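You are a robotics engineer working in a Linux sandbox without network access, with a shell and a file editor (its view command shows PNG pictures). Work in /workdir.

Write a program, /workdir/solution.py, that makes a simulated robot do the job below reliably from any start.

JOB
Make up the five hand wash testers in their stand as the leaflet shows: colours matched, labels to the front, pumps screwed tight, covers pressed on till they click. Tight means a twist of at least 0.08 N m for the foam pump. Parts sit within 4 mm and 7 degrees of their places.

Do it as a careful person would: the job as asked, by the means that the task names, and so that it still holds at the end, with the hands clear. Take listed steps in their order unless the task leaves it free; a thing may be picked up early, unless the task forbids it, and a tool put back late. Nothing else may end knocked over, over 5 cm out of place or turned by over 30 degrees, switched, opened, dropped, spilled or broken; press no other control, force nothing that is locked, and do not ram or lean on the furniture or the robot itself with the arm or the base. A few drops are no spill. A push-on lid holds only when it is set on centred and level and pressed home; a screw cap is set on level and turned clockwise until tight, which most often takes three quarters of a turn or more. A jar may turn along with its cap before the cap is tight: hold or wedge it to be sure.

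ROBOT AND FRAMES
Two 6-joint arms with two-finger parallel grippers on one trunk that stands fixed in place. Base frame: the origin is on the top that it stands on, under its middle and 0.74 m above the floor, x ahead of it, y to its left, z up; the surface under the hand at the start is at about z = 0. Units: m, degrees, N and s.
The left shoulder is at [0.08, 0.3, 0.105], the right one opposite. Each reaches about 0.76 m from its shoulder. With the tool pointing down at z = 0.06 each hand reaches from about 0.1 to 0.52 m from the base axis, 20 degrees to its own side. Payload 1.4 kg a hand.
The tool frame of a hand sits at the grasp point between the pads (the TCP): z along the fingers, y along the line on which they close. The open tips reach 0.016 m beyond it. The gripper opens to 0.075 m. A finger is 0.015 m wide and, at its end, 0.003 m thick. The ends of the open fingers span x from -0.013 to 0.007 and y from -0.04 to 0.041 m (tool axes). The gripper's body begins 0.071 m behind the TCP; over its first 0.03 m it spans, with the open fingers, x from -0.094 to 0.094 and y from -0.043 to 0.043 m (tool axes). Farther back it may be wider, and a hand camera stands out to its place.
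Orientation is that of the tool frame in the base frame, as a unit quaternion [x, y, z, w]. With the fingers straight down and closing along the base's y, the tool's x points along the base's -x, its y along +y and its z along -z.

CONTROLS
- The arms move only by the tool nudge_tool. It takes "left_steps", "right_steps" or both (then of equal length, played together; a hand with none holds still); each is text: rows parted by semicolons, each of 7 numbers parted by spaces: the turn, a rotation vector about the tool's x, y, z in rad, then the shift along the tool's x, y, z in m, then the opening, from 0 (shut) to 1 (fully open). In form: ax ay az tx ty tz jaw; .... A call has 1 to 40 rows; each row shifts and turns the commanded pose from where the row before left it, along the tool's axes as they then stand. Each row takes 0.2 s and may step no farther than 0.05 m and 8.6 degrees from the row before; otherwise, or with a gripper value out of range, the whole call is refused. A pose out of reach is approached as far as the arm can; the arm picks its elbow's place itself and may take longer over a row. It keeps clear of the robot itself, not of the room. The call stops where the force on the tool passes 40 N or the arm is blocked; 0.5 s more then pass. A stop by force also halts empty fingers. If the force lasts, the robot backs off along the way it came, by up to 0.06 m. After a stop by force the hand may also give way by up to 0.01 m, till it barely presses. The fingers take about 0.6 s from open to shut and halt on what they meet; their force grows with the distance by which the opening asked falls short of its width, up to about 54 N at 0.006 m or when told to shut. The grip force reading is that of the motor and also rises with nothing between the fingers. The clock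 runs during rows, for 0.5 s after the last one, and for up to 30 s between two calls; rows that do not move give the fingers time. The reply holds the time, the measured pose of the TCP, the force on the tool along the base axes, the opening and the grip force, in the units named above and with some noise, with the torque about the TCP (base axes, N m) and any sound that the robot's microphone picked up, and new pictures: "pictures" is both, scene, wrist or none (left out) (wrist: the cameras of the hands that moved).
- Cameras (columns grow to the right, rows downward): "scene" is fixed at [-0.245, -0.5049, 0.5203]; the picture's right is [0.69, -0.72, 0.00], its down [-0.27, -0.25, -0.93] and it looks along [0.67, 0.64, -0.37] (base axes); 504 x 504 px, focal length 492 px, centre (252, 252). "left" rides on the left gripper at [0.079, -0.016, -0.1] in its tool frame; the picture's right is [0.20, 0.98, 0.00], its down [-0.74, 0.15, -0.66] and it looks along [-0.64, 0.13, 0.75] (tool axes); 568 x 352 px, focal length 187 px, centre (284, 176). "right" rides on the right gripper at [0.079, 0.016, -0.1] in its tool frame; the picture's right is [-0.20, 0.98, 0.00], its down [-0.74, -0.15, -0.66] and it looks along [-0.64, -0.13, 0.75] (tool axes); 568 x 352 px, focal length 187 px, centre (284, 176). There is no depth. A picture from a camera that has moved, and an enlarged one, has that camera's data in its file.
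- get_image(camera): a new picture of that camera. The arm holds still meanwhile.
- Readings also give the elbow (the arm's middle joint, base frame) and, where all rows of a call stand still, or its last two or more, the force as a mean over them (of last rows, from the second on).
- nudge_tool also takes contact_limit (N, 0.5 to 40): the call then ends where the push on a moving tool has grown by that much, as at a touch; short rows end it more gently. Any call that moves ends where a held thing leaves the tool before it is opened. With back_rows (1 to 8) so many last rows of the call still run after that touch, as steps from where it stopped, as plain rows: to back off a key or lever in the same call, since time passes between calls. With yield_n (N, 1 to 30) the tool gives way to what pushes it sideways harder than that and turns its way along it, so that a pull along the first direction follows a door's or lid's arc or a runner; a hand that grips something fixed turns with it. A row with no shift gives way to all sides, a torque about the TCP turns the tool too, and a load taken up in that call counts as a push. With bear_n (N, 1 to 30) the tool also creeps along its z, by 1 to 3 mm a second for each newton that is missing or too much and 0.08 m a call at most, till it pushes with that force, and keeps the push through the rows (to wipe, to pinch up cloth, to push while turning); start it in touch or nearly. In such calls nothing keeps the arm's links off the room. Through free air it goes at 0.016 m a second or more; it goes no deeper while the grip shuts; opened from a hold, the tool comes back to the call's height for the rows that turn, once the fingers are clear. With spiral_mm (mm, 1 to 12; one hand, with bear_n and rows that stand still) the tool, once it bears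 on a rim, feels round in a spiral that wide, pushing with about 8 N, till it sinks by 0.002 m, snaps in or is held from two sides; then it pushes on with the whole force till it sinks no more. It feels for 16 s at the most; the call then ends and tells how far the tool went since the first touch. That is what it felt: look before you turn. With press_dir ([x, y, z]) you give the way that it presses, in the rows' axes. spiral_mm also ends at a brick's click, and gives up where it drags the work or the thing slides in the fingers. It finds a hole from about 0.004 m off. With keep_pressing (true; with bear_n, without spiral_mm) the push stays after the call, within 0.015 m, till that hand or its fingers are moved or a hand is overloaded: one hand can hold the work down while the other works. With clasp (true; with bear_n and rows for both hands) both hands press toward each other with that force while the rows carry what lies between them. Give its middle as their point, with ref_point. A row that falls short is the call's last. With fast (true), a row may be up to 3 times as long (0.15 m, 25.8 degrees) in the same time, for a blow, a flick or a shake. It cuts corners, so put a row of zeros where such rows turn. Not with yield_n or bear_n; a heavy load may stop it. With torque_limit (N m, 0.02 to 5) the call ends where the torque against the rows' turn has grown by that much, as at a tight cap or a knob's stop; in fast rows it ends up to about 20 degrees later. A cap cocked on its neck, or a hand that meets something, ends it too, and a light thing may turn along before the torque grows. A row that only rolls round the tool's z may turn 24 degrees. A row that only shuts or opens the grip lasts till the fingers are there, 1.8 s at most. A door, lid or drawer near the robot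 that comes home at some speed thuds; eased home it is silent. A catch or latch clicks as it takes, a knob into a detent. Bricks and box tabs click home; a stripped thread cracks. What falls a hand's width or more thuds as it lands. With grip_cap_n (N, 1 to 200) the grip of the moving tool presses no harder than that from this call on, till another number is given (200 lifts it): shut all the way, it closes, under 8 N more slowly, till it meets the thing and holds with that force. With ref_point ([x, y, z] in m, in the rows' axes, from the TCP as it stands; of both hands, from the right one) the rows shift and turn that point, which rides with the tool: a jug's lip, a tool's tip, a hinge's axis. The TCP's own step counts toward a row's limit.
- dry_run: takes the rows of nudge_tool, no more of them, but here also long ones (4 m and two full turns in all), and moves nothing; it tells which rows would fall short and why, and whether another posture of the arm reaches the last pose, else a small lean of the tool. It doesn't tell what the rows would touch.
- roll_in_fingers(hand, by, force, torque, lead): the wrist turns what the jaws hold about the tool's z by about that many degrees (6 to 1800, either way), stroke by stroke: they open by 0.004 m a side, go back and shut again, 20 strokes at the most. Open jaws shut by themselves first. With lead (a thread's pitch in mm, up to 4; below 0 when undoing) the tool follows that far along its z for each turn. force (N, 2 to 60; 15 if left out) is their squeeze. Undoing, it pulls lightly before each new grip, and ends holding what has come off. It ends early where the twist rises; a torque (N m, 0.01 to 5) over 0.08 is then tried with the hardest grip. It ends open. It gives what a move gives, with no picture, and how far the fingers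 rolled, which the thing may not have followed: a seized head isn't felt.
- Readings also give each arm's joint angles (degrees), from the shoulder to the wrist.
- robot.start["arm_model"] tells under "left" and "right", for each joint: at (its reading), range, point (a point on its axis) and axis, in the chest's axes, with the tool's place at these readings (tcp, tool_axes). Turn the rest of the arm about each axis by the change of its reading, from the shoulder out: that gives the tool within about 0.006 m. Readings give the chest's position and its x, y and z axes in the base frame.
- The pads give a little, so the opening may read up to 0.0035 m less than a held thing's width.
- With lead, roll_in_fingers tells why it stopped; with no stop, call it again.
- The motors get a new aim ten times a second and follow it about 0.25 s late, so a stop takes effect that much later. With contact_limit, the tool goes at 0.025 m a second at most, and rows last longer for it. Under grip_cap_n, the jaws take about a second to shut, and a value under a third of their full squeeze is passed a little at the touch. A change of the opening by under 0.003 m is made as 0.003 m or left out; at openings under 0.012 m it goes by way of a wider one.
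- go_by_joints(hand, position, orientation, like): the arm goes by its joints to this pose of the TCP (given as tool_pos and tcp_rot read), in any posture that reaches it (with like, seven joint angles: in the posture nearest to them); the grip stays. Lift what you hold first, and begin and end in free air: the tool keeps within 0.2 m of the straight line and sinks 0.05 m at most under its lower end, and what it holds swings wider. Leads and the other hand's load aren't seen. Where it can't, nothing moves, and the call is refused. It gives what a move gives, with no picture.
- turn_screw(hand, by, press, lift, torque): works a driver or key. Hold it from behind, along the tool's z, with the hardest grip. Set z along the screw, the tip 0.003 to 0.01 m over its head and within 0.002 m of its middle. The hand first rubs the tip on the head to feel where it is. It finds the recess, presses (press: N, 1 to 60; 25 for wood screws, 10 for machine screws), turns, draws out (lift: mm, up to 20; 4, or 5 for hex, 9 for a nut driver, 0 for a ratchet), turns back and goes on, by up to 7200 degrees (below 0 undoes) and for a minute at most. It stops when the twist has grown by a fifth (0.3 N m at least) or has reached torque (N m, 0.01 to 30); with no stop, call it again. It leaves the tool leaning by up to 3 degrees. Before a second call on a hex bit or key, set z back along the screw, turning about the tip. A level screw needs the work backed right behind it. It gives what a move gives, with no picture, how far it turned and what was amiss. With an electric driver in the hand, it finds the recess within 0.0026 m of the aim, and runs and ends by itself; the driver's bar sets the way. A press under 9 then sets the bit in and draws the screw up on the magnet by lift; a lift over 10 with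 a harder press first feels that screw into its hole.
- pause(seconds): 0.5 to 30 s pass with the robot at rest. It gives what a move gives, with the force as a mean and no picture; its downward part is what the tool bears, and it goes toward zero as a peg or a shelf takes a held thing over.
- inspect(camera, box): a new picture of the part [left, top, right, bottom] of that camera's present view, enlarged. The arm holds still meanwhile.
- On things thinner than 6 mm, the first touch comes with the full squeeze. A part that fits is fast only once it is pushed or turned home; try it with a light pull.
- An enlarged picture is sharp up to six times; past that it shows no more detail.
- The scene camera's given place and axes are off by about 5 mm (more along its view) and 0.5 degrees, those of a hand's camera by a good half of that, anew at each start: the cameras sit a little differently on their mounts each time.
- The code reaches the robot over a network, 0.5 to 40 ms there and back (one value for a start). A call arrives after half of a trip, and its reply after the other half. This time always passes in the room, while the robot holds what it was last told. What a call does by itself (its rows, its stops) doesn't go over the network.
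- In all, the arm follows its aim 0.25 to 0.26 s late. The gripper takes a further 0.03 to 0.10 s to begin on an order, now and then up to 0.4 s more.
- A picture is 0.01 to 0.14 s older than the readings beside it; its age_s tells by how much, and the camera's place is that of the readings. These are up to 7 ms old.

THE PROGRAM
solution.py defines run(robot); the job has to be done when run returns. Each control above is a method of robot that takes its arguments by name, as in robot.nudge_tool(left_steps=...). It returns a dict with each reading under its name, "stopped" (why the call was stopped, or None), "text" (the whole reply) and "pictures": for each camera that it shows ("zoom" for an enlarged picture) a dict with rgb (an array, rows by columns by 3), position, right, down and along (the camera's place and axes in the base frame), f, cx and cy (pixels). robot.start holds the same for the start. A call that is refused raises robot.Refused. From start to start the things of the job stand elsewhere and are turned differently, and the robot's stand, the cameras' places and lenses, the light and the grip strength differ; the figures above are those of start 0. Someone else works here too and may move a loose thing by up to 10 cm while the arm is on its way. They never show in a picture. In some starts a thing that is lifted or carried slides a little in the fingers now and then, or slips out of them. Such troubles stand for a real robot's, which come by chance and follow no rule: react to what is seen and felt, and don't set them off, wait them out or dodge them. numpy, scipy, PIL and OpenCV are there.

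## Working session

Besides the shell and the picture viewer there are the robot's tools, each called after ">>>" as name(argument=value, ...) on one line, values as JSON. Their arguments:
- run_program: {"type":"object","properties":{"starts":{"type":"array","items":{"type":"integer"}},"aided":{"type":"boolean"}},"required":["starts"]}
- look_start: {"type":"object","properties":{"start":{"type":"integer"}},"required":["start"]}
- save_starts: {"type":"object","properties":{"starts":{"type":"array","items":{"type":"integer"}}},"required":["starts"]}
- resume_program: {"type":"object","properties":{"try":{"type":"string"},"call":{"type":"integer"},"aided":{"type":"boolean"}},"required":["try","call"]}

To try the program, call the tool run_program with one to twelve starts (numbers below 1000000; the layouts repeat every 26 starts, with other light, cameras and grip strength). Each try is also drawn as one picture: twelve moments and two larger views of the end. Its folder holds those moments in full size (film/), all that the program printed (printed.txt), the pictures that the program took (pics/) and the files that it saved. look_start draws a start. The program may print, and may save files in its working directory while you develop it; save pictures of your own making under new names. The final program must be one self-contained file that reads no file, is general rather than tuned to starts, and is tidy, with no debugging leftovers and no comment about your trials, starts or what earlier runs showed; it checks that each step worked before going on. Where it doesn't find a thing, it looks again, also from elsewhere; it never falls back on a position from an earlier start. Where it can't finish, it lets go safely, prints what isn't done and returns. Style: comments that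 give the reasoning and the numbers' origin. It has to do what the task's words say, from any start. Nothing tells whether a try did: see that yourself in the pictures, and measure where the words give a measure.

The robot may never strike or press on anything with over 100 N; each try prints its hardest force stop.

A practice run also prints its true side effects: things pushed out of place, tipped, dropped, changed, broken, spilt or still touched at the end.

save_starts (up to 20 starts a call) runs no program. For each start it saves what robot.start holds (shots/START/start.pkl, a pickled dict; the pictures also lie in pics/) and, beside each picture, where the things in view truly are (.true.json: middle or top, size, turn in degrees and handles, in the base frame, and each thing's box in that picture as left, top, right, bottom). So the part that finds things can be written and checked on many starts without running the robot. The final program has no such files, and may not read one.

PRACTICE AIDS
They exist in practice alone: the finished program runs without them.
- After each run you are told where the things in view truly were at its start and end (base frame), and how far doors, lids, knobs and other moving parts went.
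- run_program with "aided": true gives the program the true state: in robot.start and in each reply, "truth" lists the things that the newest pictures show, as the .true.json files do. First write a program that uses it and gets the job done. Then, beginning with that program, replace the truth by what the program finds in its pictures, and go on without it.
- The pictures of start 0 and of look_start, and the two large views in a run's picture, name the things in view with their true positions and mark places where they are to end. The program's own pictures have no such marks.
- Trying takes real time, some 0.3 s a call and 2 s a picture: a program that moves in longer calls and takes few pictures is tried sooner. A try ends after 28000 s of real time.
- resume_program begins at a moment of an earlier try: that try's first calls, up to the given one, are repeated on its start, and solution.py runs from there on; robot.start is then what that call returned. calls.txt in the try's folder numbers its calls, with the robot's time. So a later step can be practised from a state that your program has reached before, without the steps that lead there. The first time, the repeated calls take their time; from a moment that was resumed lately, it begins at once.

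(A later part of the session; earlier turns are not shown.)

View /workdir/dev/m.png

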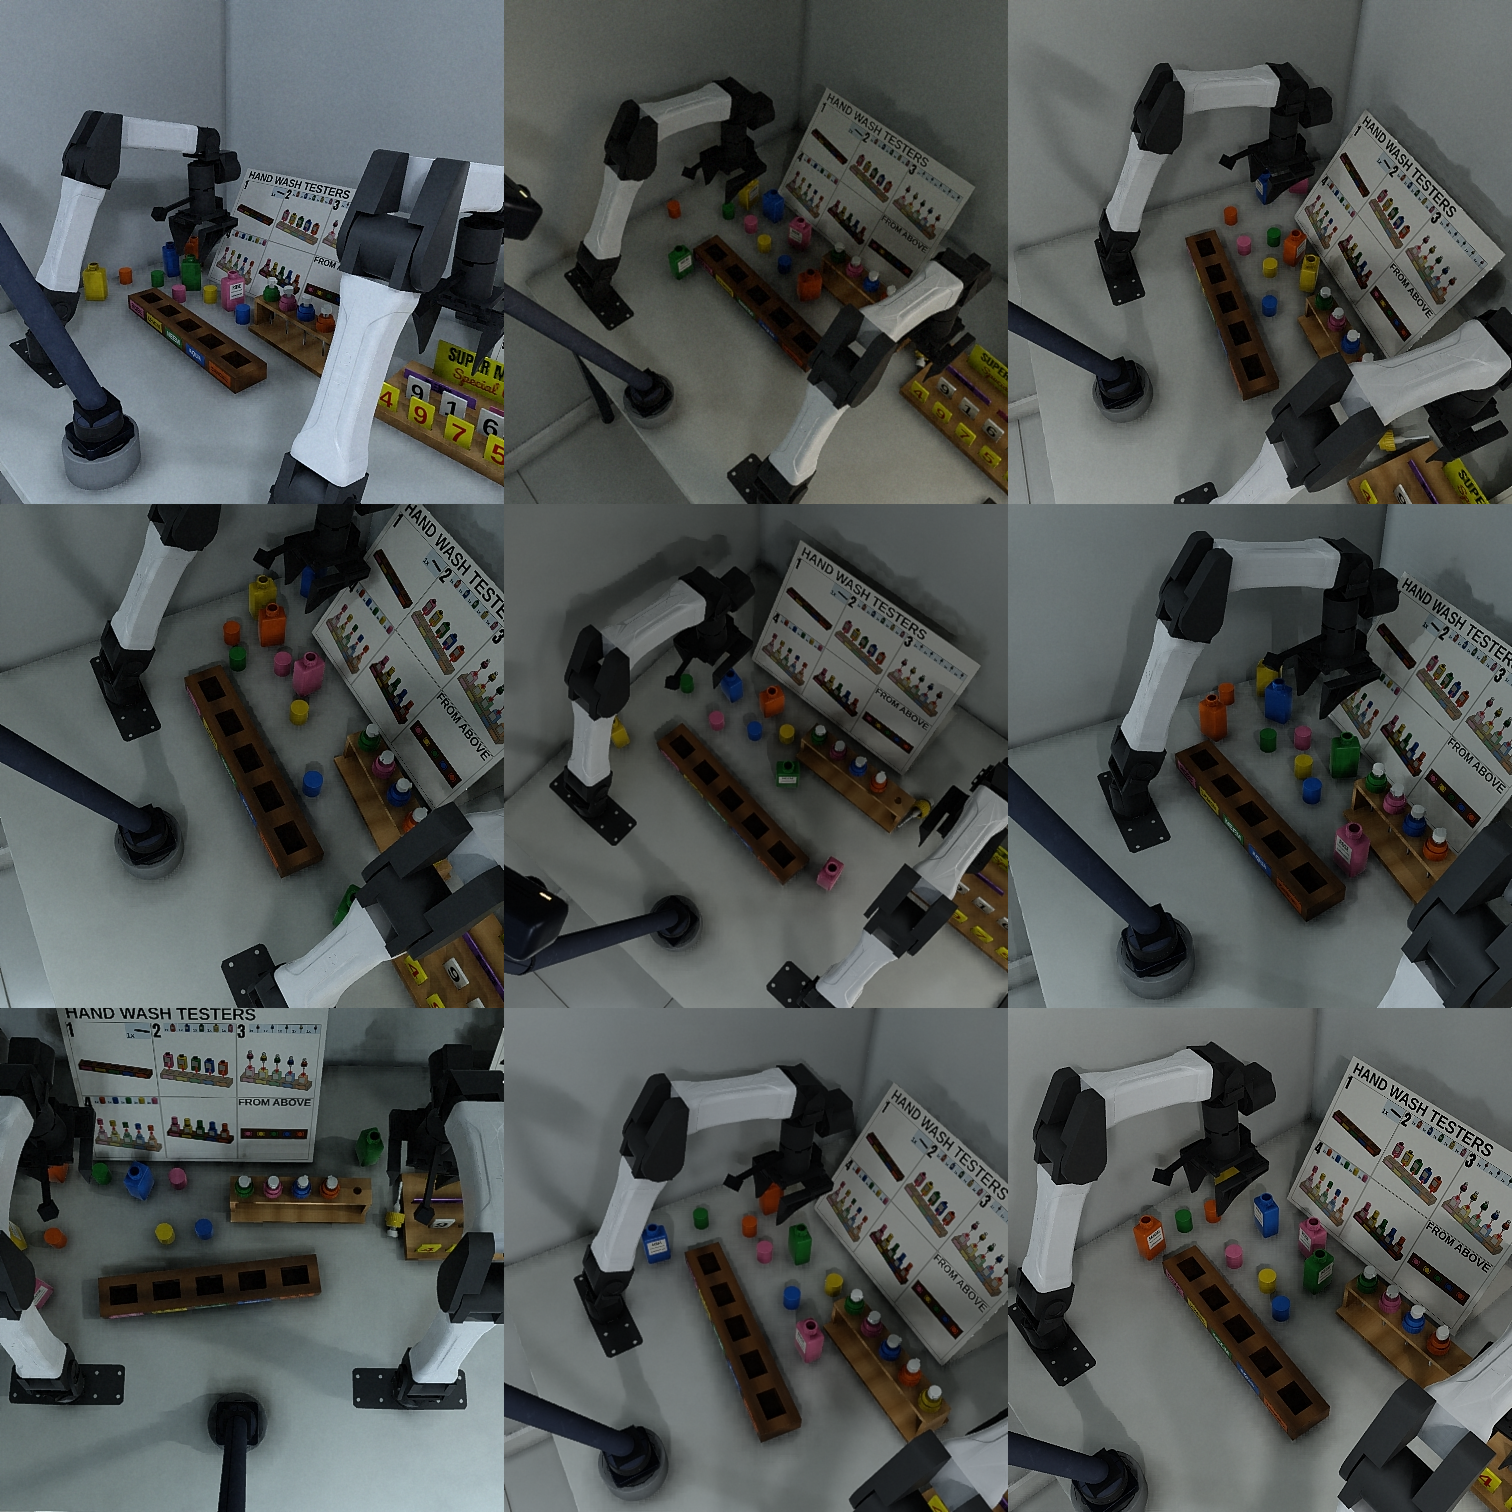

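```bash
cd /workdir; cat > dev/lay.py <<'E'
import json,glob,numpy as np
import matplotlib
E
python3 -c "import matplotlib; print(matplotlib.__version__)"; python3 -c "import mujoco" ; python3 -c "import torch"; python3 -c "import sklearn"; python3 -c "import numba"; pip list 2>/dev/null | head -50; which gcc g++ cc
cat > dev/lay.py <<'E'
import json,glob,numpy as np
def truth(i):
    T={}
    for c in ['scene','left','right']:
        for t in json.load(open(f'/workdir/shots/{i}/pics/000_{c}.true.json'))['things']:
            T[(t['name'],tuple(t['centre']))]=t
    return list(T.values())
if __name__=='__main__':
  for i in range(28):
    T=truth(i)
    print('--',i)
    for n in sorted(set(t['name'] for t in T)):
        print('  ',n,' '.join(f"({t['centre'][0]:.3f},{t['centre'][1]:.3f},{t['centre'][2]:.3f},{t['yaw']:.0f}{',T%d'%t['tilt'] if t['tilt'] else ''})" for t in T if t['name']==n), set(tuple(t['size']) for t in T if t['name']==n))
E
python3 dev/lay.py
```

```text
-- 0
   foam pump (0.425,0.030,0.065,-98) (0.405,-0.119,0.065,-48) (0.432,0.079,0.065,2) (0.418,-0.020,0.065,52) (0.411,-0.069,0.065,102) {(0.033, 0.033, 0.102)}
   pump cover (0.381,0.318,0.017,85) (0.429,0.264,0.017,111) (0.396,0.422,0.017,76) (0.416,0.145,0.017,96) (0.349,0.492,0.017,-128) {(0.032, 0.031, 0.034)}
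   tester bottle (0.444,0.204,0.044,-13) (0.251,0.459,0.044,131) (0.442,0.346,0.044,136) (0.460,0.452,0.044,71) (0.529,0.442,0.044,-170) {(0.046, 0.032, 0.087)}
   tester stand (0.286,0.166,0.017,-97) {(0.39, 0.07, 0.034)}
-- 1
   foam pump (0.500,-0.055,0.065,-90) (0.512,-0.261,0.022,-121,T106) (0.500,-0.005,0.065,10) (0.500,-0.105,0.065,60) (0.500,-0.155,0.065,110) {(0.033, 0.033, 0.102)}
   pump cover (0.445,0.229,0.017,79) (0.431,0.163,0.017,105) (0.431,0.298,0.017,105) (0.427,0.086,0.017,-153) (0.332,0.387,0.017,-160) {(0.032, 0.031, 0.034)}
   tester bottle (0.502,0.119,0.044,-78) (0.495,0.298,0.044,12) (0.241,0.229,0.044,2) (0.512,0.225,0.044,94) (0.419,-0.004,0.044,155) {(0.046, 0.032, 0.087)}
   tester stand (0.319,0.051,0.017,-91) {(0.39, 0.07, 0.034)}
-- 2
   foam pump (0.400,-0.055,0.065,-90) (0.406,-0.272,0.022,-173,T106) (0.400,-0.005,0.065,10) (0.400,-0.105,0.065,60) (0.400,-0.155,0.065,110) {(0.033, 0.033, 0.102)}
   pump cover (0.332,0.232,0.017,116) (0.359,0.152,0.017,87) (0.403,0.228,0.017,91) (0.318,0.063,0.017,90) (0.338,0.329,0.017,107) {(0.032, 0.031, 0.034)}
   tester bottle (0.531,0.359,0.044,148) (0.422,0.091,0.044,-129) (0.480,-0.197,0.044,-22) (0.442,0.365,0.044,-85) (0.424,0.165,0.044,29) {(0.046, 0.032, 0.087)}
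   tester stand (0.239,0.097,0.017,-93) {(0.39, 0.07, 0.034)}
-- 3
   foam pump (0.364,-0.059,0.065,-95) (0.352,-0.208,0.065,-44) (0.368,-0.009,0.065,5) (0.360,-0.109,0.065,55) (0.356,-0.159,0.065,105) {(0.033, 0.033, 0.102)}
   pump cover (0.339,0.227,0.017,108) (0.317,0.121,0.017,86) (0.270,0.272,0.017,85) (0.273,-0.012,0.017,125) (0.286,0.333,0.017,76) {(0.032, 0.031, 0.034)}
   tester bottle (0.361,0.172,0.044,-175) (0.366,0.368,0.044,177) (0.222,-0.221,0.044,-145) (0.480,0.376,0.044,-154) (0.352,0.299,0.044,166) {(0.046, 0.032, 0.087)}
   tester stand (0.196,0.067,0.017,-90) {(0.39, 0.07, 0.034)}
-- 4
   foam pump (0.453,-0.020,0.065,-90) (0.473,-0.208,0.022,53,T106) (0.453,0.030,0.065,10) (0.453,-0.070,0.065,60) (0.453,-0.120,0.065,110) {(0.033, 0.033, 0.102)}
   pump cover (0.362,0.231,0.017,-143) (0.437,0.099,0.017,88) (0.384,0.341,0.017,101) (0.397,0.154,0.017,102) (0.499,0.383,0.017,52) {(0.032, 0.031, 0.034)}
   tester bottle (0.263,-0.159,0.044,-173) (0.200,0.365,0.044,74) (0.363,0.034,0.044,-50) (0.438,0.257,0.044,76) (0.465,0.165,0.044,156) {(0.046, 0.032, 0.087)}
   tester stand (0.249,0.087,0.017,-97) {(0.39, 0.07, 0.034)}
-- 5
   foam pump (0.408,0.051,0.065,-90) (0.407,-0.169,0.022,-126,T106) (0.408,0.101,0.065,10) (0.409,0.001,0.065,60) (0.409,-0.049,0.065,110) {(0.033, 0.033, 0.102)}
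   pump cover (0.393,0.309,0.017,66) (0.357,0.240,0.017,78) (0.333,0.332,0.017,72) (0.341,0.182,0.017,56) (0.322,0.495,0.017,-103) {(0.032, 0.031, 0.034)}
   tester bottle (0.322,0.031,0.044,-83) (0.408,0.476,0.044,136) (0.422,0.212,0.044,159) (0.390,0.401,0.044,122) (0.258,0.410,0.044,110) {(0.046, 0.032, 0.087)}
   tester stand (0.221,0.167,0.017,-82) {(0.39, 0.07, 0.034)}
-- 6
   foam pump (0.400,-0.055,0.065,-90) (0.382,-0.286,0.022,-133,T106) (0.400,-0.005,0.065,10) (0.400,-0.105,0.065,60) (0.400,-0.155,0.065,110) {(0.033, 0.033, 0.102)}
   pump cover (0.437,0.120,0.017,119) (0.331,0.139,0.017,107) (0.445,0.263,0.017,86) (0.341,0.068,0.017,82) (0.320,0.338,0.017,71) {(0.032, 0.031, 0.034)}
   tester bottle (0.217,0.361,0.044,-32) (0.318,0.417,0.044,29) (0.498,-0.235,0.044,16) (0.424,0.187,0.044,158) (0.455,0.349,0.044,171) {(0.046, 0.032, 0.087)}
   tester stand (0.234,0.054,0.017,-83) {(0.39, 0.07, 0.034)}
-- 7
   figure nine tile (0.406,-0.306,0.032,-90) {(0.036, 0.004, 0.052)}
   foam pump (0.431,0.001,0.065,-89) (0.433,-0.149,0.065,-39) (0.430,0.051,0.065,11) (0.432,-0.049,0.065,61) (0.433,-0.099,0.065,111) {(0.033, 0.033, 0.102)}
   pump cover (0.375,0.267,0.017,92) (0.451,0.136,0.017,119) (0.303,0.405,0.017,110) (0.367,0.149,0.017,86) (0.380,0.339,0.017,-28) {(0.032, 0.031, 0.034)}
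   tester bottle (0.341,0.048,0.044,-94) (0.436,0.237,0.044,81) (0.192,0.369,0.044,-9) (0.450,0.374,0.044,176) {(0.046, 0.032, 0.087)}
   tester stand (0.246,0.131,0.017,-97) {(0.39, 0.07, 0.034)}
-- 8
   foam pump (0.500,-0.055,0.065,-90) (0.496,-0.268,0.017,-122,T92) (0.500,-0.005,0.065,10) (0.500,-0.105,0.065,60) (0.500,-0.155,0.065,110) {(0.033, 0.033, 0.102)}
   pump cover (0.398,0.222,0.017,108) (0.408,0.140,0.017,105) (0.379,0.352,0.017,55) (0.388,0.080,0.017,171) (0.436,0.336,0.017,86) {(0.032, 0.031, 0.034)}
   tester bottle (0.520,0.146,0.044,-98) (0.508,0.381,0.044,-173) (0.479,0.086,0.044,3) (0.496,0.246,0.044,-102) (0.298,0.342,0.044,10) {(0.046, 0.032, 0.087)}
   tester stand (0.302,0.087,0.017,-95) {(0.39, 0.07, 0.034)}
-- 9
   foam pump (0.357,-0.062,0.065,-91) (0.363,-0.254,0.022,138,T106) (0.358,-0.012,0.065,9) (0.356,-0.112,0.065,59) (0.355,-0.162,0.065,109) {(0.033, 0.033, 0.102)}
   pump cover (0.257,0.233,0.017,110) (0.264,0.153,0.017,111) (0.354,0.275,0.017,91) (0.252,0.092,0.017,76) (0.300,0.370,0.017,82) {(0.032, 0.031, 0.034)}
   tester bottle (0.362,0.189,0.044,-78) (0.368,0.378,0.044,106) (0.259,-0.016,0.044,34) (0.524,0.372,0.044,-10) (0.171,0.326,0.044,-73) {(0.046, 0.032, 0.087)}
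   tester stand (0.153,0.031,0.017,-95) {(0.39, 0.07, 0.034)}
-- 10
   foam pump (0.445,-0.072,0.065,-90) (0.444,-0.222,0.065,-40) (0.445,-0.022,0.065,10) (0.445,-0.122,0.065,60) (0.444,-0.172,0.065,110) {(0.033, 0.033, 0.102)}
   pump cover (0.465,0.235,0.017,94) (0.455,0.150,0.017,79) (0.339,0.323,0.017,58) (0.439,0.044,0.017,12) (0.280,0.365,0.017,107) {(0.032, 0.031, 0.034)}
   tester bottle (0.499,0.081,0.044,-169) (0.414,0.368,0.044,-2) (0.227,0.019,0.044,11) (0.524,0.197,0.044,-115) (0.484,0.367,0.044,-137) {(0.046, 0.032, 0.087)}
   tester stand (0.335,0.070,0.017,-90) {(0.39, 0.07, 0.034)}
-- 11
   foam pump (0.457,-0.012,0.065,-92) (0.451,-0.209,0.022,134,T106) (0.459,0.038,0.065,8) (0.455,-0.062,0.065,58) (0.453,-0.112,0.065,108) {(0.033, 0.033, 0.102)}
   pump cover (0.383,0.265,0.017,71) (0.473,0.156,0.017,41) (0.402,0.323,0.017,74) (0.410,0.103,0.017,87) (0.273,0.447,0.017,97) {(0.032, 0.031, 0.034)}
   tester bottle (0.441,0.410,0.044,119) (0.187,0.401,0.044,112) (0.165,0.065,0.044,40) (0.549,0.399,0.044,121) (0.461,0.277,0.044,83) {(0.046, 0.032, 0.087)}
   tester stand (0.302,0.144,0.017,-88) {(0.39, 0.07, 0.034)}
-- 12
   foam pump (0.456,-0.065,0.065,-97) (0.438,-0.214,0.065,-47) (0.462,-0.016,0.065,3) (0.450,-0.115,0.065,53) (0.444,-0.165,0.065,103) {(0.033, 0.033, 0.102)}
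   pump cover (0.398,0.223,0.017,-23) (0.446,0.166,0.017,77) (0.507,0.256,0.017,80) (0.397,0.087,0.017,-24) (0.393,0.282,0.017,103) {(0.032, 0.031, 0.034)}
   tester bottle (0.605,0.388,0.044,-131) (0.337,0.364,0.044,57) (0.508,0.108,0.044,34) (0.488,0.310,0.044,-1) (0.506,0.189,0.044,-65) {(0.046, 0.032, 0.087)}
   tester stand (0.308,0.076,0.017,-86) {(0.39, 0.07, 0.034)}
-- 13
   foam pump (0.442,-0.078,0.065,-78) (0.473,-0.225,0.065,-28) (0.511,0.083,0.022,62,T106) (0.452,-0.127,0.065,72) (0.463,-0.176,0.065,122) {(0.033, 0.033, 0.102)}
   pump cover (0.399,0.231,0.017,94) (0.400,0.115,0.017,75) (0.388,0.300,0.017,96) (0.434,0.047,0.017,-40) (0.354,0.382,0.017,81) {(0.032, 0.031, 0.034)}
   tester bottle (0.559,0.341,0.044,144) (0.420,0.410,0.044,-84) (0.489,0.199,0.044,112) (0.487,0.310,0.044,90) (0.263,0.355,0.044,-14) {(0.046, 0.032, 0.087)}
   tester stand (0.288,0.056,0.017,-78) {(0.39, 0.07, 0.034)}
-- 14
   foam pump (0.361,-0.062,0.065,-93) (0.365,-0.256,0.022,34,T106) (0.363,-0.012,0.065,7) (0.358,-0.112,0.065,57) (0.356,-0.162,0.065,107) {(0.033, 0.033, 0.102)}
   pump cover (0.276,0.229,0.017,82) (0.283,0.173,0.017,69) (0.317,0.293,0.017,74) (0.331,0.102,0.017,75) (0.352,0.376,0.017,159) {(0.032, 0.031, 0.034)}
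   tester bottle (0.422,0.324,0.044,-78) (0.236,0.381,0.044,112) (0.407,0.122,0.044,-87) (0.488,0.376,0.044,133) (0.402,0.240,0.044,37) {(0.046, 0.032, 0.087)}
   tester stand (0.205,0.035,0.017,-91) {(0.39, 0.07, 0.034)}
-- 15
   foam pump (0.406,0.036,0.065,-91) (0.383,-0.178,0.018,-155,T93) (0.407,0.086,0.065,9) (0.405,-0.014,0.065,59) (0.404,-0.064,0.065,109) {(0.033, 0.033, 0.102)}
   pump cover (0.335,0.332,0.017,85) (0.335,0.258,0.017,-37) (0.317,0.390,0.017,82) (0.347,0.203,0.017,96) (0.361,0.459,0.017,-173) {(0.032, 0.031, 0.034)}
   tester bottle (0.311,0.064,0.044,136) (0.416,0.389,0.044,-28) (0.352,0.150,0.044,-6) (0.406,0.295,0.044,118) (0.172,0.417,0.044,89) {(0.046, 0.032, 0.087)}
   tester stand (0.223,0.166,0.017,-92) {(0.39, 0.07, 0.034)}
-- 16
   foam pump (0.457,-0.080,0.065,-98) (0.436,-0.229,0.065,-48) (0.464,-0.031,0.065,2) (0.450,-0.130,0.065,52) (0.443,-0.179,0.065,102) {(0.033, 0.033, 0.102)}
   pump cover (0.414,0.189,0.017,87) (0.360,0.223,0.017,-65) (0.361,0.329,0.017,89) (0.368,0.053,0.017,-93) (0.292,0.356,0.017,-123) {(0.032, 0.031, 0.034)}
   tester bottle (0.481,0.092,0.044,16) (0.448,0.333,0.044,-100) (0.225,-0.229,0.044,-146) (0.533,0.333,0.044,143) (0.445,0.251,0.044,144) {(0.046, 0.032, 0.087)}
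   tester stand (0.242,0.087,0.017,-104) {(0.39, 0.07, 0.034)}
-- 17
   foam pump (0.363,-0.099,0.065,-93) (0.355,-0.249,0.065,-43) (0.366,-0.049,0.065,7) (0.361,-0.149,0.065,57) (0.358,-0.199,0.065,107) {(0.033, 0.033, 0.102)}
   pump cover (0.245,0.302,0.017,76) (0.324,0.172,0.017,86) (0.323,0.270,0.017,95) (0.360,0.028,0.017,116) (0.351,0.389,0.017,89) {(0.032, 0.031, 0.034)}
   tester bottle (0.414,0.138,0.044,115) (0.217,0.373,0.044,110) (0.323,0.097,0.044,145) (0.392,0.323,0.044,-170) (0.399,0.262,0.044,-83) {(0.046, 0.032, 0.087)}
   tester stand (0.226,0.069,0.017,-89) {(0.39, 0.07, 0.034)}
-- 18
   figure one tile (0.356,-0.312,0.032,-90) {(0.036, 0.004, 0.052)}
   foam pump (0.382,0.040,0.065,-92) (0.376,-0.110,0.065,-42) (0.383,0.090,0.065,8) (0.380,-0.010,0.065,58) (0.378,-0.060,0.065,108) {(0.033, 0.033, 0.102)}
   header card (0.450,-0.340,0.045,-90,T3) {(0.2, 0.002, 0.078)}
   pump cover (0.302,0.328,0.017,-112) (0.353,0.152,0.017,102) (0.349,0.213,0.017,121) {(0.032, 0.031, 0.034)}
   tester bottle (0.344,0.448,0.044,31) (0.489,0.462,0.044,127) (0.422,0.246,0.044,-56) (0.391,0.345,0.044,-40) (0.163,0.420,0.044,65) {(0.046, 0.032, 0.087)}
   tester stand (0.215,0.160,0.017,-85) {(0.39, 0.07, 0.034)}
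-- 19
   foam pump (0.468,-0.073,0.065,-90) (0.445,-0.277,0.020,-87,T100) (0.468,-0.023,0.065,10) (0.468,-0.123,0.065,60) (0.469,-0.173,0.065,110) {(0.033, 0.033, 0.102)}
   pump cover (0.411,0.214,0.017,88) (0.385,0.155,0.017,96) (0.415,0.279,0.017,-178) (0.420,0.049,0.017,75) (0.393,0.380,0.017,26) {(0.032, 0.031, 0.034)}
   tester bottle (0.197,0.078,0.044,-124) (0.245,0.353,0.044,-80) (0.466,0.112,0.044,135) (0.335,0.420,0.044,180) (0.566,0.344,0.044,48) {(0.046, 0.032, 0.087)}
   tester stand (0.290,0.117,0.017,-90) {(0.39, 0.07, 0.034)}
-- 20
   foam pump (0.500,-0.055,0.065,-90) (0.473,-0.257,0.022,-152,T106) (0.500,-0.005,0.065,10) (0.500,-0.105,0.065,60) (0.500,-0.155,0.065,110) {(0.033, 0.033, 0.102)}
   pump cover (0.414,0.213,0.017,83) (0.383,0.158,0.017,113) (0.375,0.303,0.017,76) (0.409,0.100,0.017,99) (0.458,0.371,0.017,80) {(0.032, 0.031, 0.034)}
   tester bottle (0.498,0.226,0.044,36) (0.523,0.325,0.044,-30) (0.290,0.330,0.044,-29) (0.516,0.120,0.044,32) (0.354,0.407,0.044,178) {(0.046, 0.032, 0.087)}
   tester stand (0.297,0.045,0.017,-92) {(0.39, 0.07, 0.034)}
-- 21
   foam pump (0.406,-0.091,0.065,-82) (0.426,-0.239,0.065,-32) (0.399,-0.041,0.065,18) (0.412,-0.140,0.065,68) (0.419,-0.190,0.065,118) {(0.033, 0.033, 0.102)}
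   pump cover (0.397,0.221,0.017,75) (0.352,0.155,0.017,85) (0.456,0.192,0.017,95) (0.361,0.101,0.017,103) (0.299,0.308,0.017,107) {(0.032, 0.031, 0.034)}
   tester bottle (0.464,0.366,0.044,151) (0.468,0.290,0.044,-81) (0.384,0.037,0.044,20) (0.543,0.345,0.044,-141) (0.462,0.069,0.044,11) {(0.046, 0.032, 0.087)}
   tester stand (0.258,0.066,0.017,-97) {(0.39, 0.07, 0.034)}
-- 22
   foam pump (0.414,-0.036,0.065,-88) (0.418,-0.186,0.065,-38) (0.413,0.014,0.065,12) (0.416,-0.086,0.065,62) (0.417,-0.136,0.065,112) {(0.033, 0.033, 0.102)}
   pump cover (0.277,0.290,0.017,117) (0.301,0.170,0.017,93) (0.332,0.225,0.017,107) (0.341,0.094,0.017,-140) (0.237,0.392,0.017,100) {(0.032, 0.031, 0.034)}
   tester bottle (0.410,0.151,0.044,-102) (0.479,0.378,0.044,-34) (0.314,-0.019,0.044,-49) (0.400,0.332,0.044,-34) (0.406,0.230,0.044,-135) {(0.046, 0.032, 0.087)}
   tester stand (0.202,0.044,0.017,-80) {(0.39, 0.07, 0.034)}
-- 23
   foam pump (0.321,-0.053,0.065,-95) (0.307,-0.202,0.065,-45) (0.326,-0.003,0.065,5) (0.317,-0.103,0.065,55) (0.312,-0.153,0.065,105) {(0.033, 0.033, 0.102)}
   pump cover (0.229,0.299,0.017,-144) (0.285,0.216,0.017,64) (0.295,0.274,0.017,76) (0.279,0.104,0.017,-146) (0.370,0.329,0.017,79) {(0.032, 0.031, 0.034)}
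   tester bottle (0.334,0.144,0.044,-89) (0.467,0.372,0.044,-158) (0.338,0.076,0.044,-83) (0.083,0.095,0.044,59) (0.357,0.265,0.044,-82) {(0.046, 0.032, 0.087)}
   tester stand (0.196,0.062,0.017,93) {(0.39, 0.07, 0.034)}
-- 24
   foam pump (0.455,-0.028,0.065,-89) (0.458,-0.225,0.022,143,T106) (0.454,0.022,0.065,11) (0.456,-0.078,0.065,61) (0.457,-0.128,0.065,111) {(0.033, 0.033, 0.102)}
   pump cover (0.362,0.234,0.017,124) (0.353,0.046,0.017,89) (0.327,0.317,0.017,99) (0.409,0.094,0.017,77) (0.310,0.379,0.017,90) {(0.032, 0.031, 0.034)}
   tester bottle (0.155,0.072,0.044,131) (0.532,0.332,0.044,-71) (0.365,-0.146,0.044,-52) (0.449,0.272,0.044,-166) (0.487,0.202,0.044,-103) {(0.046, 0.032, 0.087)}
   tester stand (0.285,0.070,0.017,-90) {(0.39, 0.07, 0.034)}
-- 25
   foam pump (0.456,0.016,0.065,-90) (0.455,-0.134,0.065,-40) (0.456,0.066,0.065,10) (0.455,-0.034,0.065,60) (0.455,-0.084,0.065,110) {(0.033, 0.033, 0.102)}
   pump cover (0.438,0.277,0.017,66) (0.448,0.153,0.017,-122) (0.354,0.323,0.017,101) (0.384,0.200,0.017,66) (0.462,0.416,0.017,19) {(0.032, 0.031, 0.034)}
   tester bottle (0.371,0.084,0.044,49) (0.441,0.349,0.044,23) (0.137,0.155,0.044,-72) (0.630,0.381,0.044,29) (0.186,0.316,0.044,26) {(0.046, 0.032, 0.087)}
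   tester stand (0.285,0.120,0.017,-90) {(0.39, 0.07, 0.034)}
-- 26
   foam pump (0.425,0.030,0.065,-98) (0.405,-0.119,0.065,-48) (0.432,0.079,0.065,2) (0.418,-0.020,0.065,52) (0.411,-0.069,0.065,102) {(0.033, 0.033, 0.102)}
   pump cover (0.381,0.318,0.017,85) (0.429,0.264,0.017,111) (0.396,0.422,0.017,76) (0.416,0.145,0.017,96) (0.349,0.492,0.017,-128) {(0.032, 0.031, 0.034)}
   tester bottle (0.444,0.204,0.044,-13) (0.251,0.459,0.044,131) (0.442,0.346,0.044,136) (0.460,0.452,0.044,71) (0.529,0.442,0.044,-170) {(0.046, 0.032, 0.087)}
   tester stand (0.286,0.166,0.017,-97) {(0.39, 0.07, 0.034)}
-- 27
   foam pump (0.500,-0.055,0.065,-90) (0.512,-0.261,0.022,-121,T106) (0.500,-0.005,0.065,10) (0.500,-0.105,0.065,60) (0.500,-0.155,0.065,110) {(0.033, 0.033, 0.102)}
   pump cover (0.445,0.229,0.017,79) (0.431,0.163,0.017,105) (0.431,0.298,0.017,105) (0.427,0.086,0.017,-153) (0.332,0.387,0.017,-160) {(0.032, 0.031, 0.034)}
   tester bottle (0.502,0.119,0.044,-78) (0.495,0.298,0.044,12) (0.241,0.229,0.044,2) (0.512,0.225,0.044,94) (0.419,-0.004,0.044,155) {(0.046, 0.032, 0.087)}
   tester stand (0.319,0.051,0.017,-91) {(0.39, 0.07, 0.034)}Traceback (most recent call last):
  File "<string>", line 1, in <module>
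    import matplotlib; print(matplotlib.__version__)
    ^^^^^^^^^^^^^^^^^
ModuleNotFoundError: No module named 'matplotlib'
Traceback (most recent call last):
  File "<string>", line 1, in <module>
    import torch
ModuleNotFoundError: No module named 'torch'
Traceback (most recent call last):
  File "<string>", line 1, in <module>
    import sklearn
ModuleNotFoundError: No module named 'sklearn'
Traceback (most recent call last):
  File "<string>", line 1, in <module>
    import numba
ModuleNotFoundError: No module named 'numba'
which: no gcc in (/usr/local/sbin:/usr/local/bin:/usr/sbin:/usr/bin:/sbin:/bin)
which: no g++ in (/usr/local/sbin:/usr/local/bin:/usr/sbin:/usr/bin:/sbin:/bin)
which: no cc in (/usr/local/sbin:/usr/local/bin:/usr/sbin:/usr/bin:/sbin:/bin)
```

```bash
cd /workdir; cat > solution.py <<'E'
def run(robot):
    for box in ([55,0,335,165],[60,0,150,90],[140,0,240,100],[230,0,330,100],[65,80,155,170],[150,80,240,170],[230,80,320,170],[220,150,320,250],[300,150,420,270],[90,230,210,330],[200,230,330,330],[80,140,200,260]):
        r=robot.inspect(camera='scene',box=box)
        p=r['pictures']; print(list(r.keys()), {k:{a:(b if a!='rgb' else b.shape) for a,b in v.items()} for k,v in p.items()})
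    print(r['text'])
    r=robot.inspect(camera='left',box=[200,50,400,250])
    p=r['pictures']; print(list(r.keys()), {k:{a:(b if a!='rgb' else b.shape) for a,b in v.items()} for k,v in p.items()})
    r=robot.get_image(camera='left'); print(r['text'])
    r=robot.dry_run(left_steps='0 0 0 0 0 -0.1 1; 0 0 0 -0.3 0 0 1'); print(r)
    print([a for a in dir(robot) if not a.startswith('_')])
E
```

```text
(no output)
```

>>> run_program(starts=[6])

```text
start 6: the program ran to its end; ended at 0 s after 15 calls; force stops 0; side effects: none; picture: runs/004_start6/film.png
truly, at the start (base frame, m): tester stand middle [0.234, 0.054, 0.017], turned -83.0 degrees; tester bottle middle [0.217, 0.361, 0.044], turned -32.0 degrees; tester bottle middle [0.318, 0.417, 0.044], turned 29.0 degrees; tester bottle middle [0.498, -0.235, 0.044], turned 16.0 degrees; tester bottle middle [0.424, 0.187, 0.044], turned 158.0 degrees; tester bottle middle [0.455, 0.349, 0.044], turned 171.0 degrees; foam pump middle [0.4, -0.055, 0.065], turned -90.0 degrees; pump cover middle [0.437, 0.12, 0.017], turned 119.0 degrees; foam pump middle [0.382, -0.286, 0.022], turned -133.0 degrees; pump cover middle [0.331, 0.139, 0.017], turned 107.0 degrees; foam pump middle [0.4, -0.005, 0.065], turned 10.0 degrees; pump cover middle [0.445, 0.263, 0.017], turned 86.0 degrees; foam pump middle [0.4, -0.105, 0.065], turned 60.0 degrees; pump cover middle [0.341, 0.068, 0.017], turned 82.0 degrees; foam pump middle [0.4, -0.155, 0.065], turned 110.0 degrees; pump cover middle [0.32, 0.338, 0.017], turned 71.0 degrees
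truly, at the end (base frame, m): tester stand middle [0.234, 0.054, 0.017], turned -83.0 degrees; tester bottle middle [0.217, 0.361, 0.044], turned -32.0 degrees; tester bottle middle [0.318, 0.417, 0.044], turned 29.0 degrees; tester bottle middle [0.498, -0.235, 0.044], turned 16.0 degrees; tester bottle middle [0.424, 0.187, 0.044], turned 158.0 degrees; tester bottle middle [0.455, 0.349, 0.044], turned 171.0 degrees; foam pump middle [0.4, -0.055, 0.065], turned -90.0 degrees; pump cover middle [0.437, 0.12, 0.017], turned 119.0 degrees; foam pump middle [0.382, -0.286, 0.022], turned -133.0 degrees; pump cover middle [0.331, 0.139, 0.017], turned 107.0 degrees; foam pump middle [0.4, -0.005, 0.065], turned 10.0 degrees; pump cover middle [0.445, 0.263, 0.017], turned 86.0 degrees; foam pump middle [0.4, -0.105, 0.065], turned 60.0 degrees; pump cover middle [0.341, 0.068, 0.017], turned 82.0 degrees; foam pump middle [0.4, -0.155, 0.065], turned 110.0 degrees; pump cover middle [0.32, 0.338, 0.017], turned 71.0 degrees
n', 'pictures'] {'zoom': {'position': array([ 0.0481, -0.0168,  1.0517]), 'right': array([ 0.0056, -1.    ,  0.    ]), 'down': array([-0.9755, -0.0055, -0.2201]), 'along': array([ 0.2201,  0.0012, -0.9755]), 'f': 2961.2, 'cx': 161.3, 'cy': 514.1, 'age_s': 0.092, 'rgb': (504, 504, 3)}}
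['stopped', 'text', '4.20 times; it has an f, cx and cy of its own', 'pictures'] {'zoom': {'position': array([ 0.0481, -0.0168,  1.0517]), 'right': array([ 0.0056, -1.    ,  0.    ]), 'down': array([-0.9755, -0.0055, -0.2201]), 'along': array([ 0.2201,  0.0012, -0.9755]), 'f': 2467.7, 'cx': -201.6, 'cy': 428.4, 'age_s': 0.088, 'rgb': (504, 504, 3)}}
['stopped', 'text', '4.20 times; it has an f, cx and cy of its own', 'pictures'] {'zoom': {'position': array([ 0.0481, -0.0168,  1.0517]), 'right': array([ 0.0056, -1.    ,  0.    ]), 'down': array([-0.9755, -0.0055, -0.2201]), 'along': array([ 0.2201,  0.0012, -0.9755]), 'f': 2467.7, 'cx': 680.4, 'cy': 134.4, 'age_s': 0.085, 'rgb': (504, 504, 3)}}
['stopped', 'text', '3.88 times; it has an f, cx and cy of its own', 'pictures'] {'zoom': {'position': array([ 0.0481, -0.0168,  1.0517]), 'right': array([ 0.0056, -1.    ,  0.    ]), 'down': array([-0.9755, -0.0055, -0.2201]), 'along': array([ 0.2201,  0.0012, -0.9755]), 'f': 2277.9, 'cx': 201.6, 'cy': 143.4, 'age_s': 0.081, 'rgb': (504, 504, 3)}}
['stopped', 'text', '4.20 times; it has an f, cx and cy of its own', 'pictures'] {'zoom': {'position': array([ 0.0481, -0.0168,  1.0517]), 'right': array([ 0.0056, -1.    ,  0.    ]), 'down': array([-0.9755, -0.0055, -0.2201]), 'along': array([ 0.2201,  0.0012, -0.9755]), 'f': 2467.7, 'cx': 722.4, 'cy': 470.4, 'age_s': 0.078, 'rgb': (504, 504, 3)}}
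4.20 times; it has an f, cx and cy of its own
['stopped', 'text', '1.76 times; it has an f, cx and cy of its own', 'pictures'] {'zoom': {'position': array([0.3184, 0.2795, 0.2321]), 'right': array([-0.2055,  0.9787, -0.0079]), 'down': array([0.7487, 0.1624, 0.6427]), 'along': array([ 0.6303,  0.1261, -0.766 ]), 'f': 328.4, 'cx': 255.8, 'cy': 221.8, 'age_s': 0.089, 'rgb': (352, 568, 3)}}
taken
{'stopped': None, 'text': 'left hand would fall short: row 1, 2 (row 1: joint 4 at its end (1 is at the shoulder); short by 0.08 m and 0.0 degrees; no clear posture reaches the last pose from here)', 'left hand would fall short': 'row 1, 2 (row 1: joint 4 at its end (1 is at the shoulder); short by 0.08 m and 0.0 degrees; no clear posture reaches the last pose from here)', 'pictures': {}}
['Refused', 'start']
```

```bash
cd /workdir; ls runs/004_start6 runs/004_start6/pics; cat runs/004_start6/calls.txt; cat > dev/mm.py <<'E'
import sys,cv2,numpy as np
# usage: mm.py out cols scale files...
out=sys.argv[1]; cols=int(sys.argv[2]); sc=float(sys.argv[3]); fs=sys.argv[4:]
ims=[cv2.imread(f) for f in fs]
ims=[cv2.resize(i,None,fx=sc,fy=sc,interpolation=cv2.INTER_AREA if sc<1 else cv2.INTER_CUBIC) for i in ims]
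for i,f in zip(ims,fs): cv2.putText(i,f.split('/')[-1][:-4],(3,12),0,0.45,(0,255,255),1)
H=max(i.shape[0] for i in ims);W=max(i.shape[1] for i in ims)
rows=(len(ims)+cols-1)//cols
M=np.zeros((H*rows,W*cols,3),np.uint8)
for k,i in enumerate(ims): M[k//cols*H:k//cols*H+i.shape[0],k%cols*W:k%cols*W+i.shape[1]]=i
cv2.imwrite(out,M)
E
python3 dev/mm.py dev/m.png 3 1 $(ls runs/004_start6/pics/*zoom.png | sed -n 2,7p);python3 dev/mm.py dev/m2.png 3 1 $(ls runs/004_start6/pics/*zoom.png | sed -n 8,13p)
```

```text
runs/004_start6:
calls.txt
film
film.png
pics
printed.txt
solution.py

runs/004_start6/pics:
000_left.json
000_left.png
000_right.json
000_right.png
000_scene.json
000_scene.png
001_zoom.json
001_zoom.png
002_zoom.json
002_zoom.png
003_zoom.json
003_zoom.png
004_zoom.json
004_zoom.png
005_zoom.json
005_zoom.png
006_zoom.json
006_zoom.png
007_zoom.json
007_zoom.png
008_zoom.json
008_zoom.png
009_zoom.json
009_zoom.png
010_zoom.json
010_zoom.png
011_zoom.json
011_zoom.png
012_zoom.json
012_zoom.png
013_zoom.json
013_zoom.png
014_left.json
014_left.png
1 0.0 s inspect
2 0.1 s inspect
3 0.1 s inspect
4 0.1 s inspect
5 0.1 s inspect
6 0.2 s inspect
7 0.2 s inspect
8 0.2 s inspect
9 0.3 s inspect
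10 0.3 s inspect
11 0.3 s inspect
12 0.3 s inspect
13 0.4 s inspect
14 0.4 s get_image
15 0.4 s dry_run
```

View /workdir/dev/m.png

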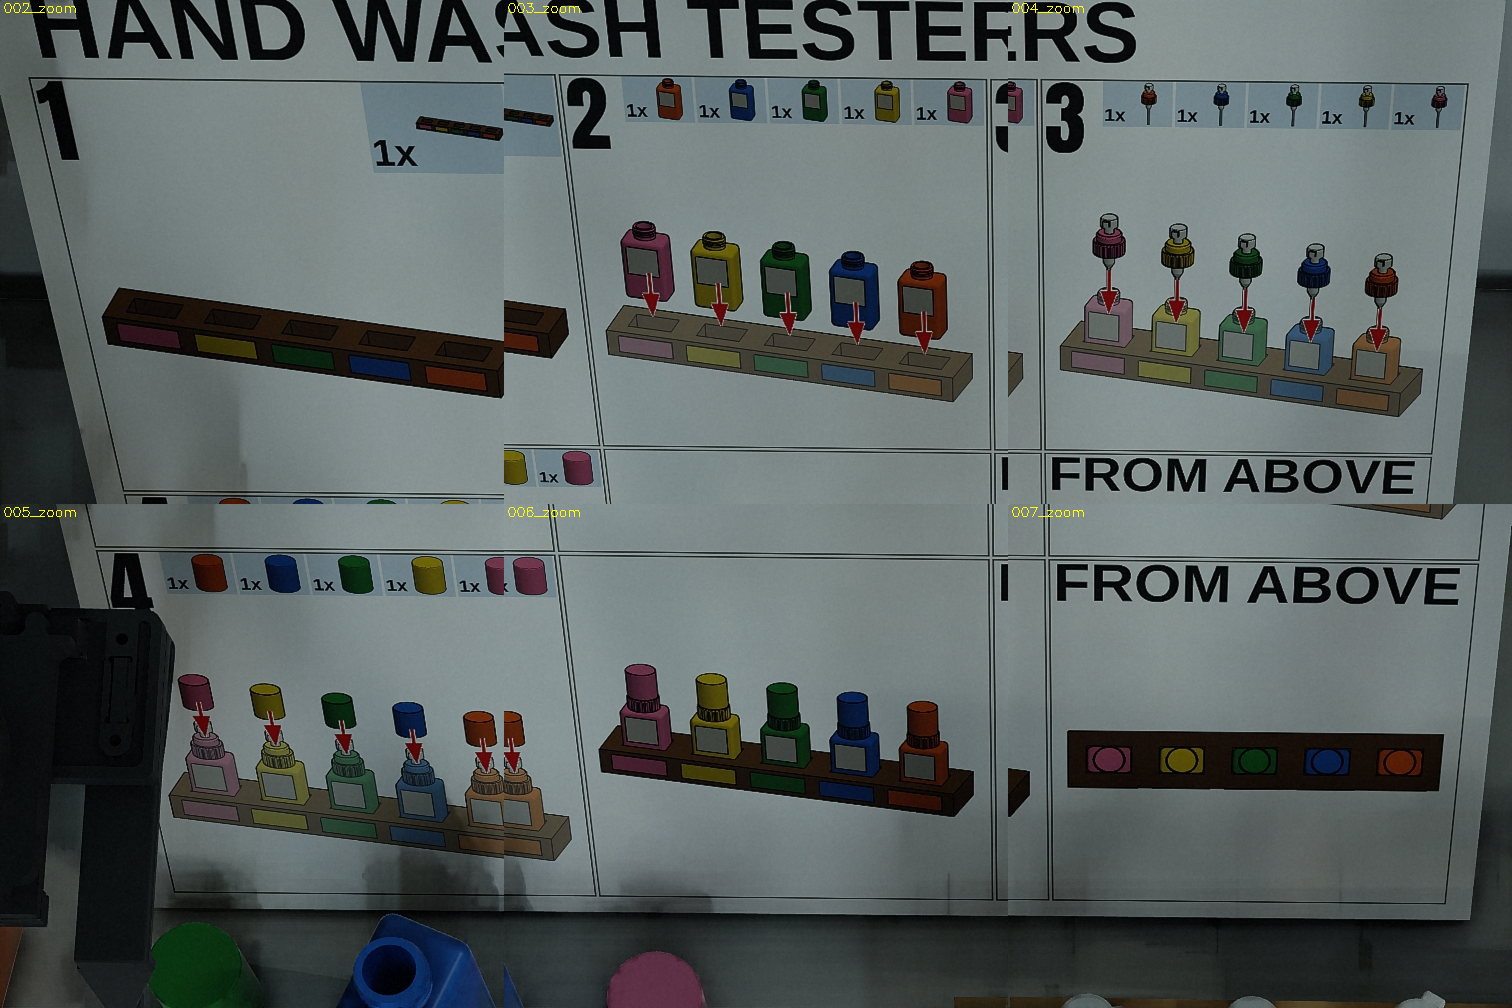

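View /workdir/dev/m2.png

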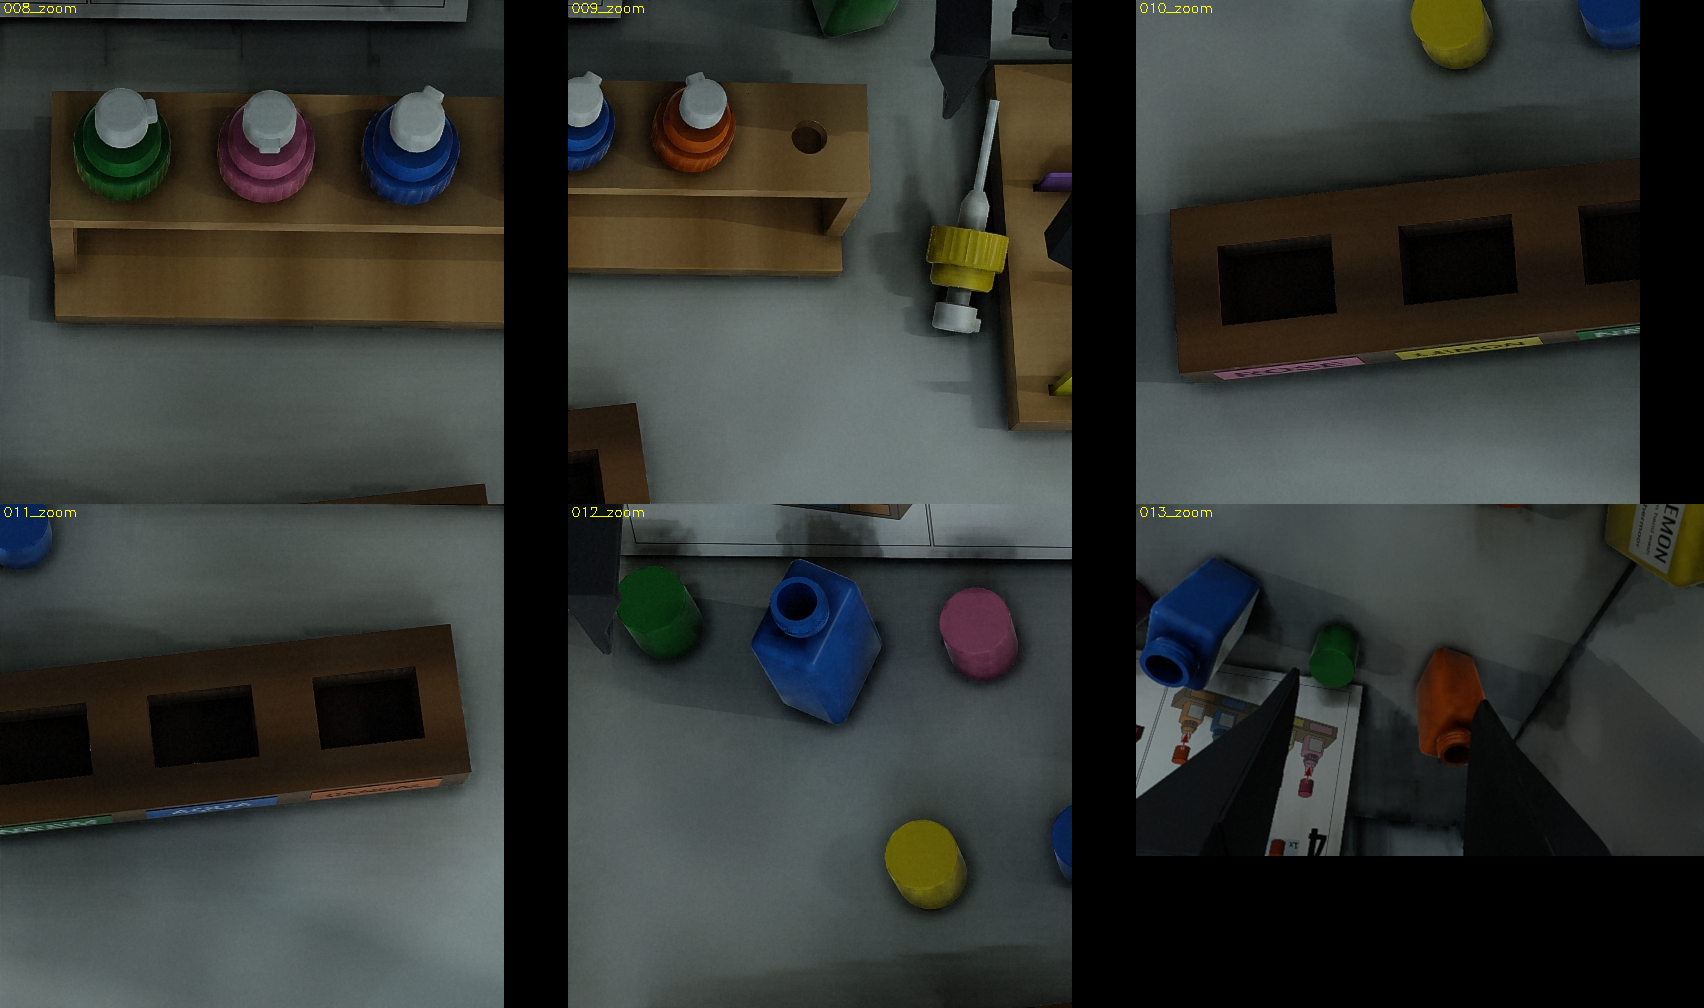

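```bash
cd /workdir; cat > solution.py <<'E'
import numpy as np, pickle, time
from scipy.spatial.transform import Rotation as Rot
def proj(p,X):
    d=np.array(X)-p['position']; z=d@p['along']
    return p['cx']+p['f']*(d@p['right'])/z, p['cy']+p['f']*(d@p['down'])/z
def show(tag,r,h='left'):
    print(tag,r['time'],r[h+'_tool_pos'],np.round(Rot.from_quat(r[h+'_tcp_rot']).as_rotvec(),3),r[h+'_contact_force'],r[h+'_ft_torque'],r[h+'_joint angles'],r['stopped'])
def run(robot):
    s=robot.start; sc=s['pictures']['scene']
    t0=time.time()
    for t in s['truth']:
        if t['name']=='tester stand': continue
        u,v=proj(sc,t['centre'])
        if 42<u<462 and 42<v<462:
            robot.inspect(camera='scene',box=[int(u-42),int(v-42),int(u+42),int(v+42)])
    print('real',time.time()-t0)
    show('start',s)
    t0=time.time()
    for i in range(3):
        r=robot.nudge_tool(left_steps='0 0 0 0 0 0 1',pictures='none'); show('zero',r)
    print(r['text'])
    r=robot.nudge_tool(left_steps='0 0 0 0 0 -0.03 1;0 0 0 0 0 -0.03 1',pictures='none'); show('up60',r)
    for i in range(2):
        r=robot.nudge_tool(left_steps='0 0 0 0 0 0 1',pictures='none'); show('zero',r)
    for ax in range(3):
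      for sg in (1,-1):
        for i in range(6):
            d=[0,0,0]; d[ax]=sg*0.002
            r=robot.nudge_tool(left_steps='0 0 0 %g %g %g 1'%tuple(d),pictures='none'); show(str(d),r)
    print('real',time.time()-t0)
    t0=time.time()
    r=robot.pause(seconds=20); show('pause',r)
    print('real',time.time()-t0)
E
```

```text
(no output)
```

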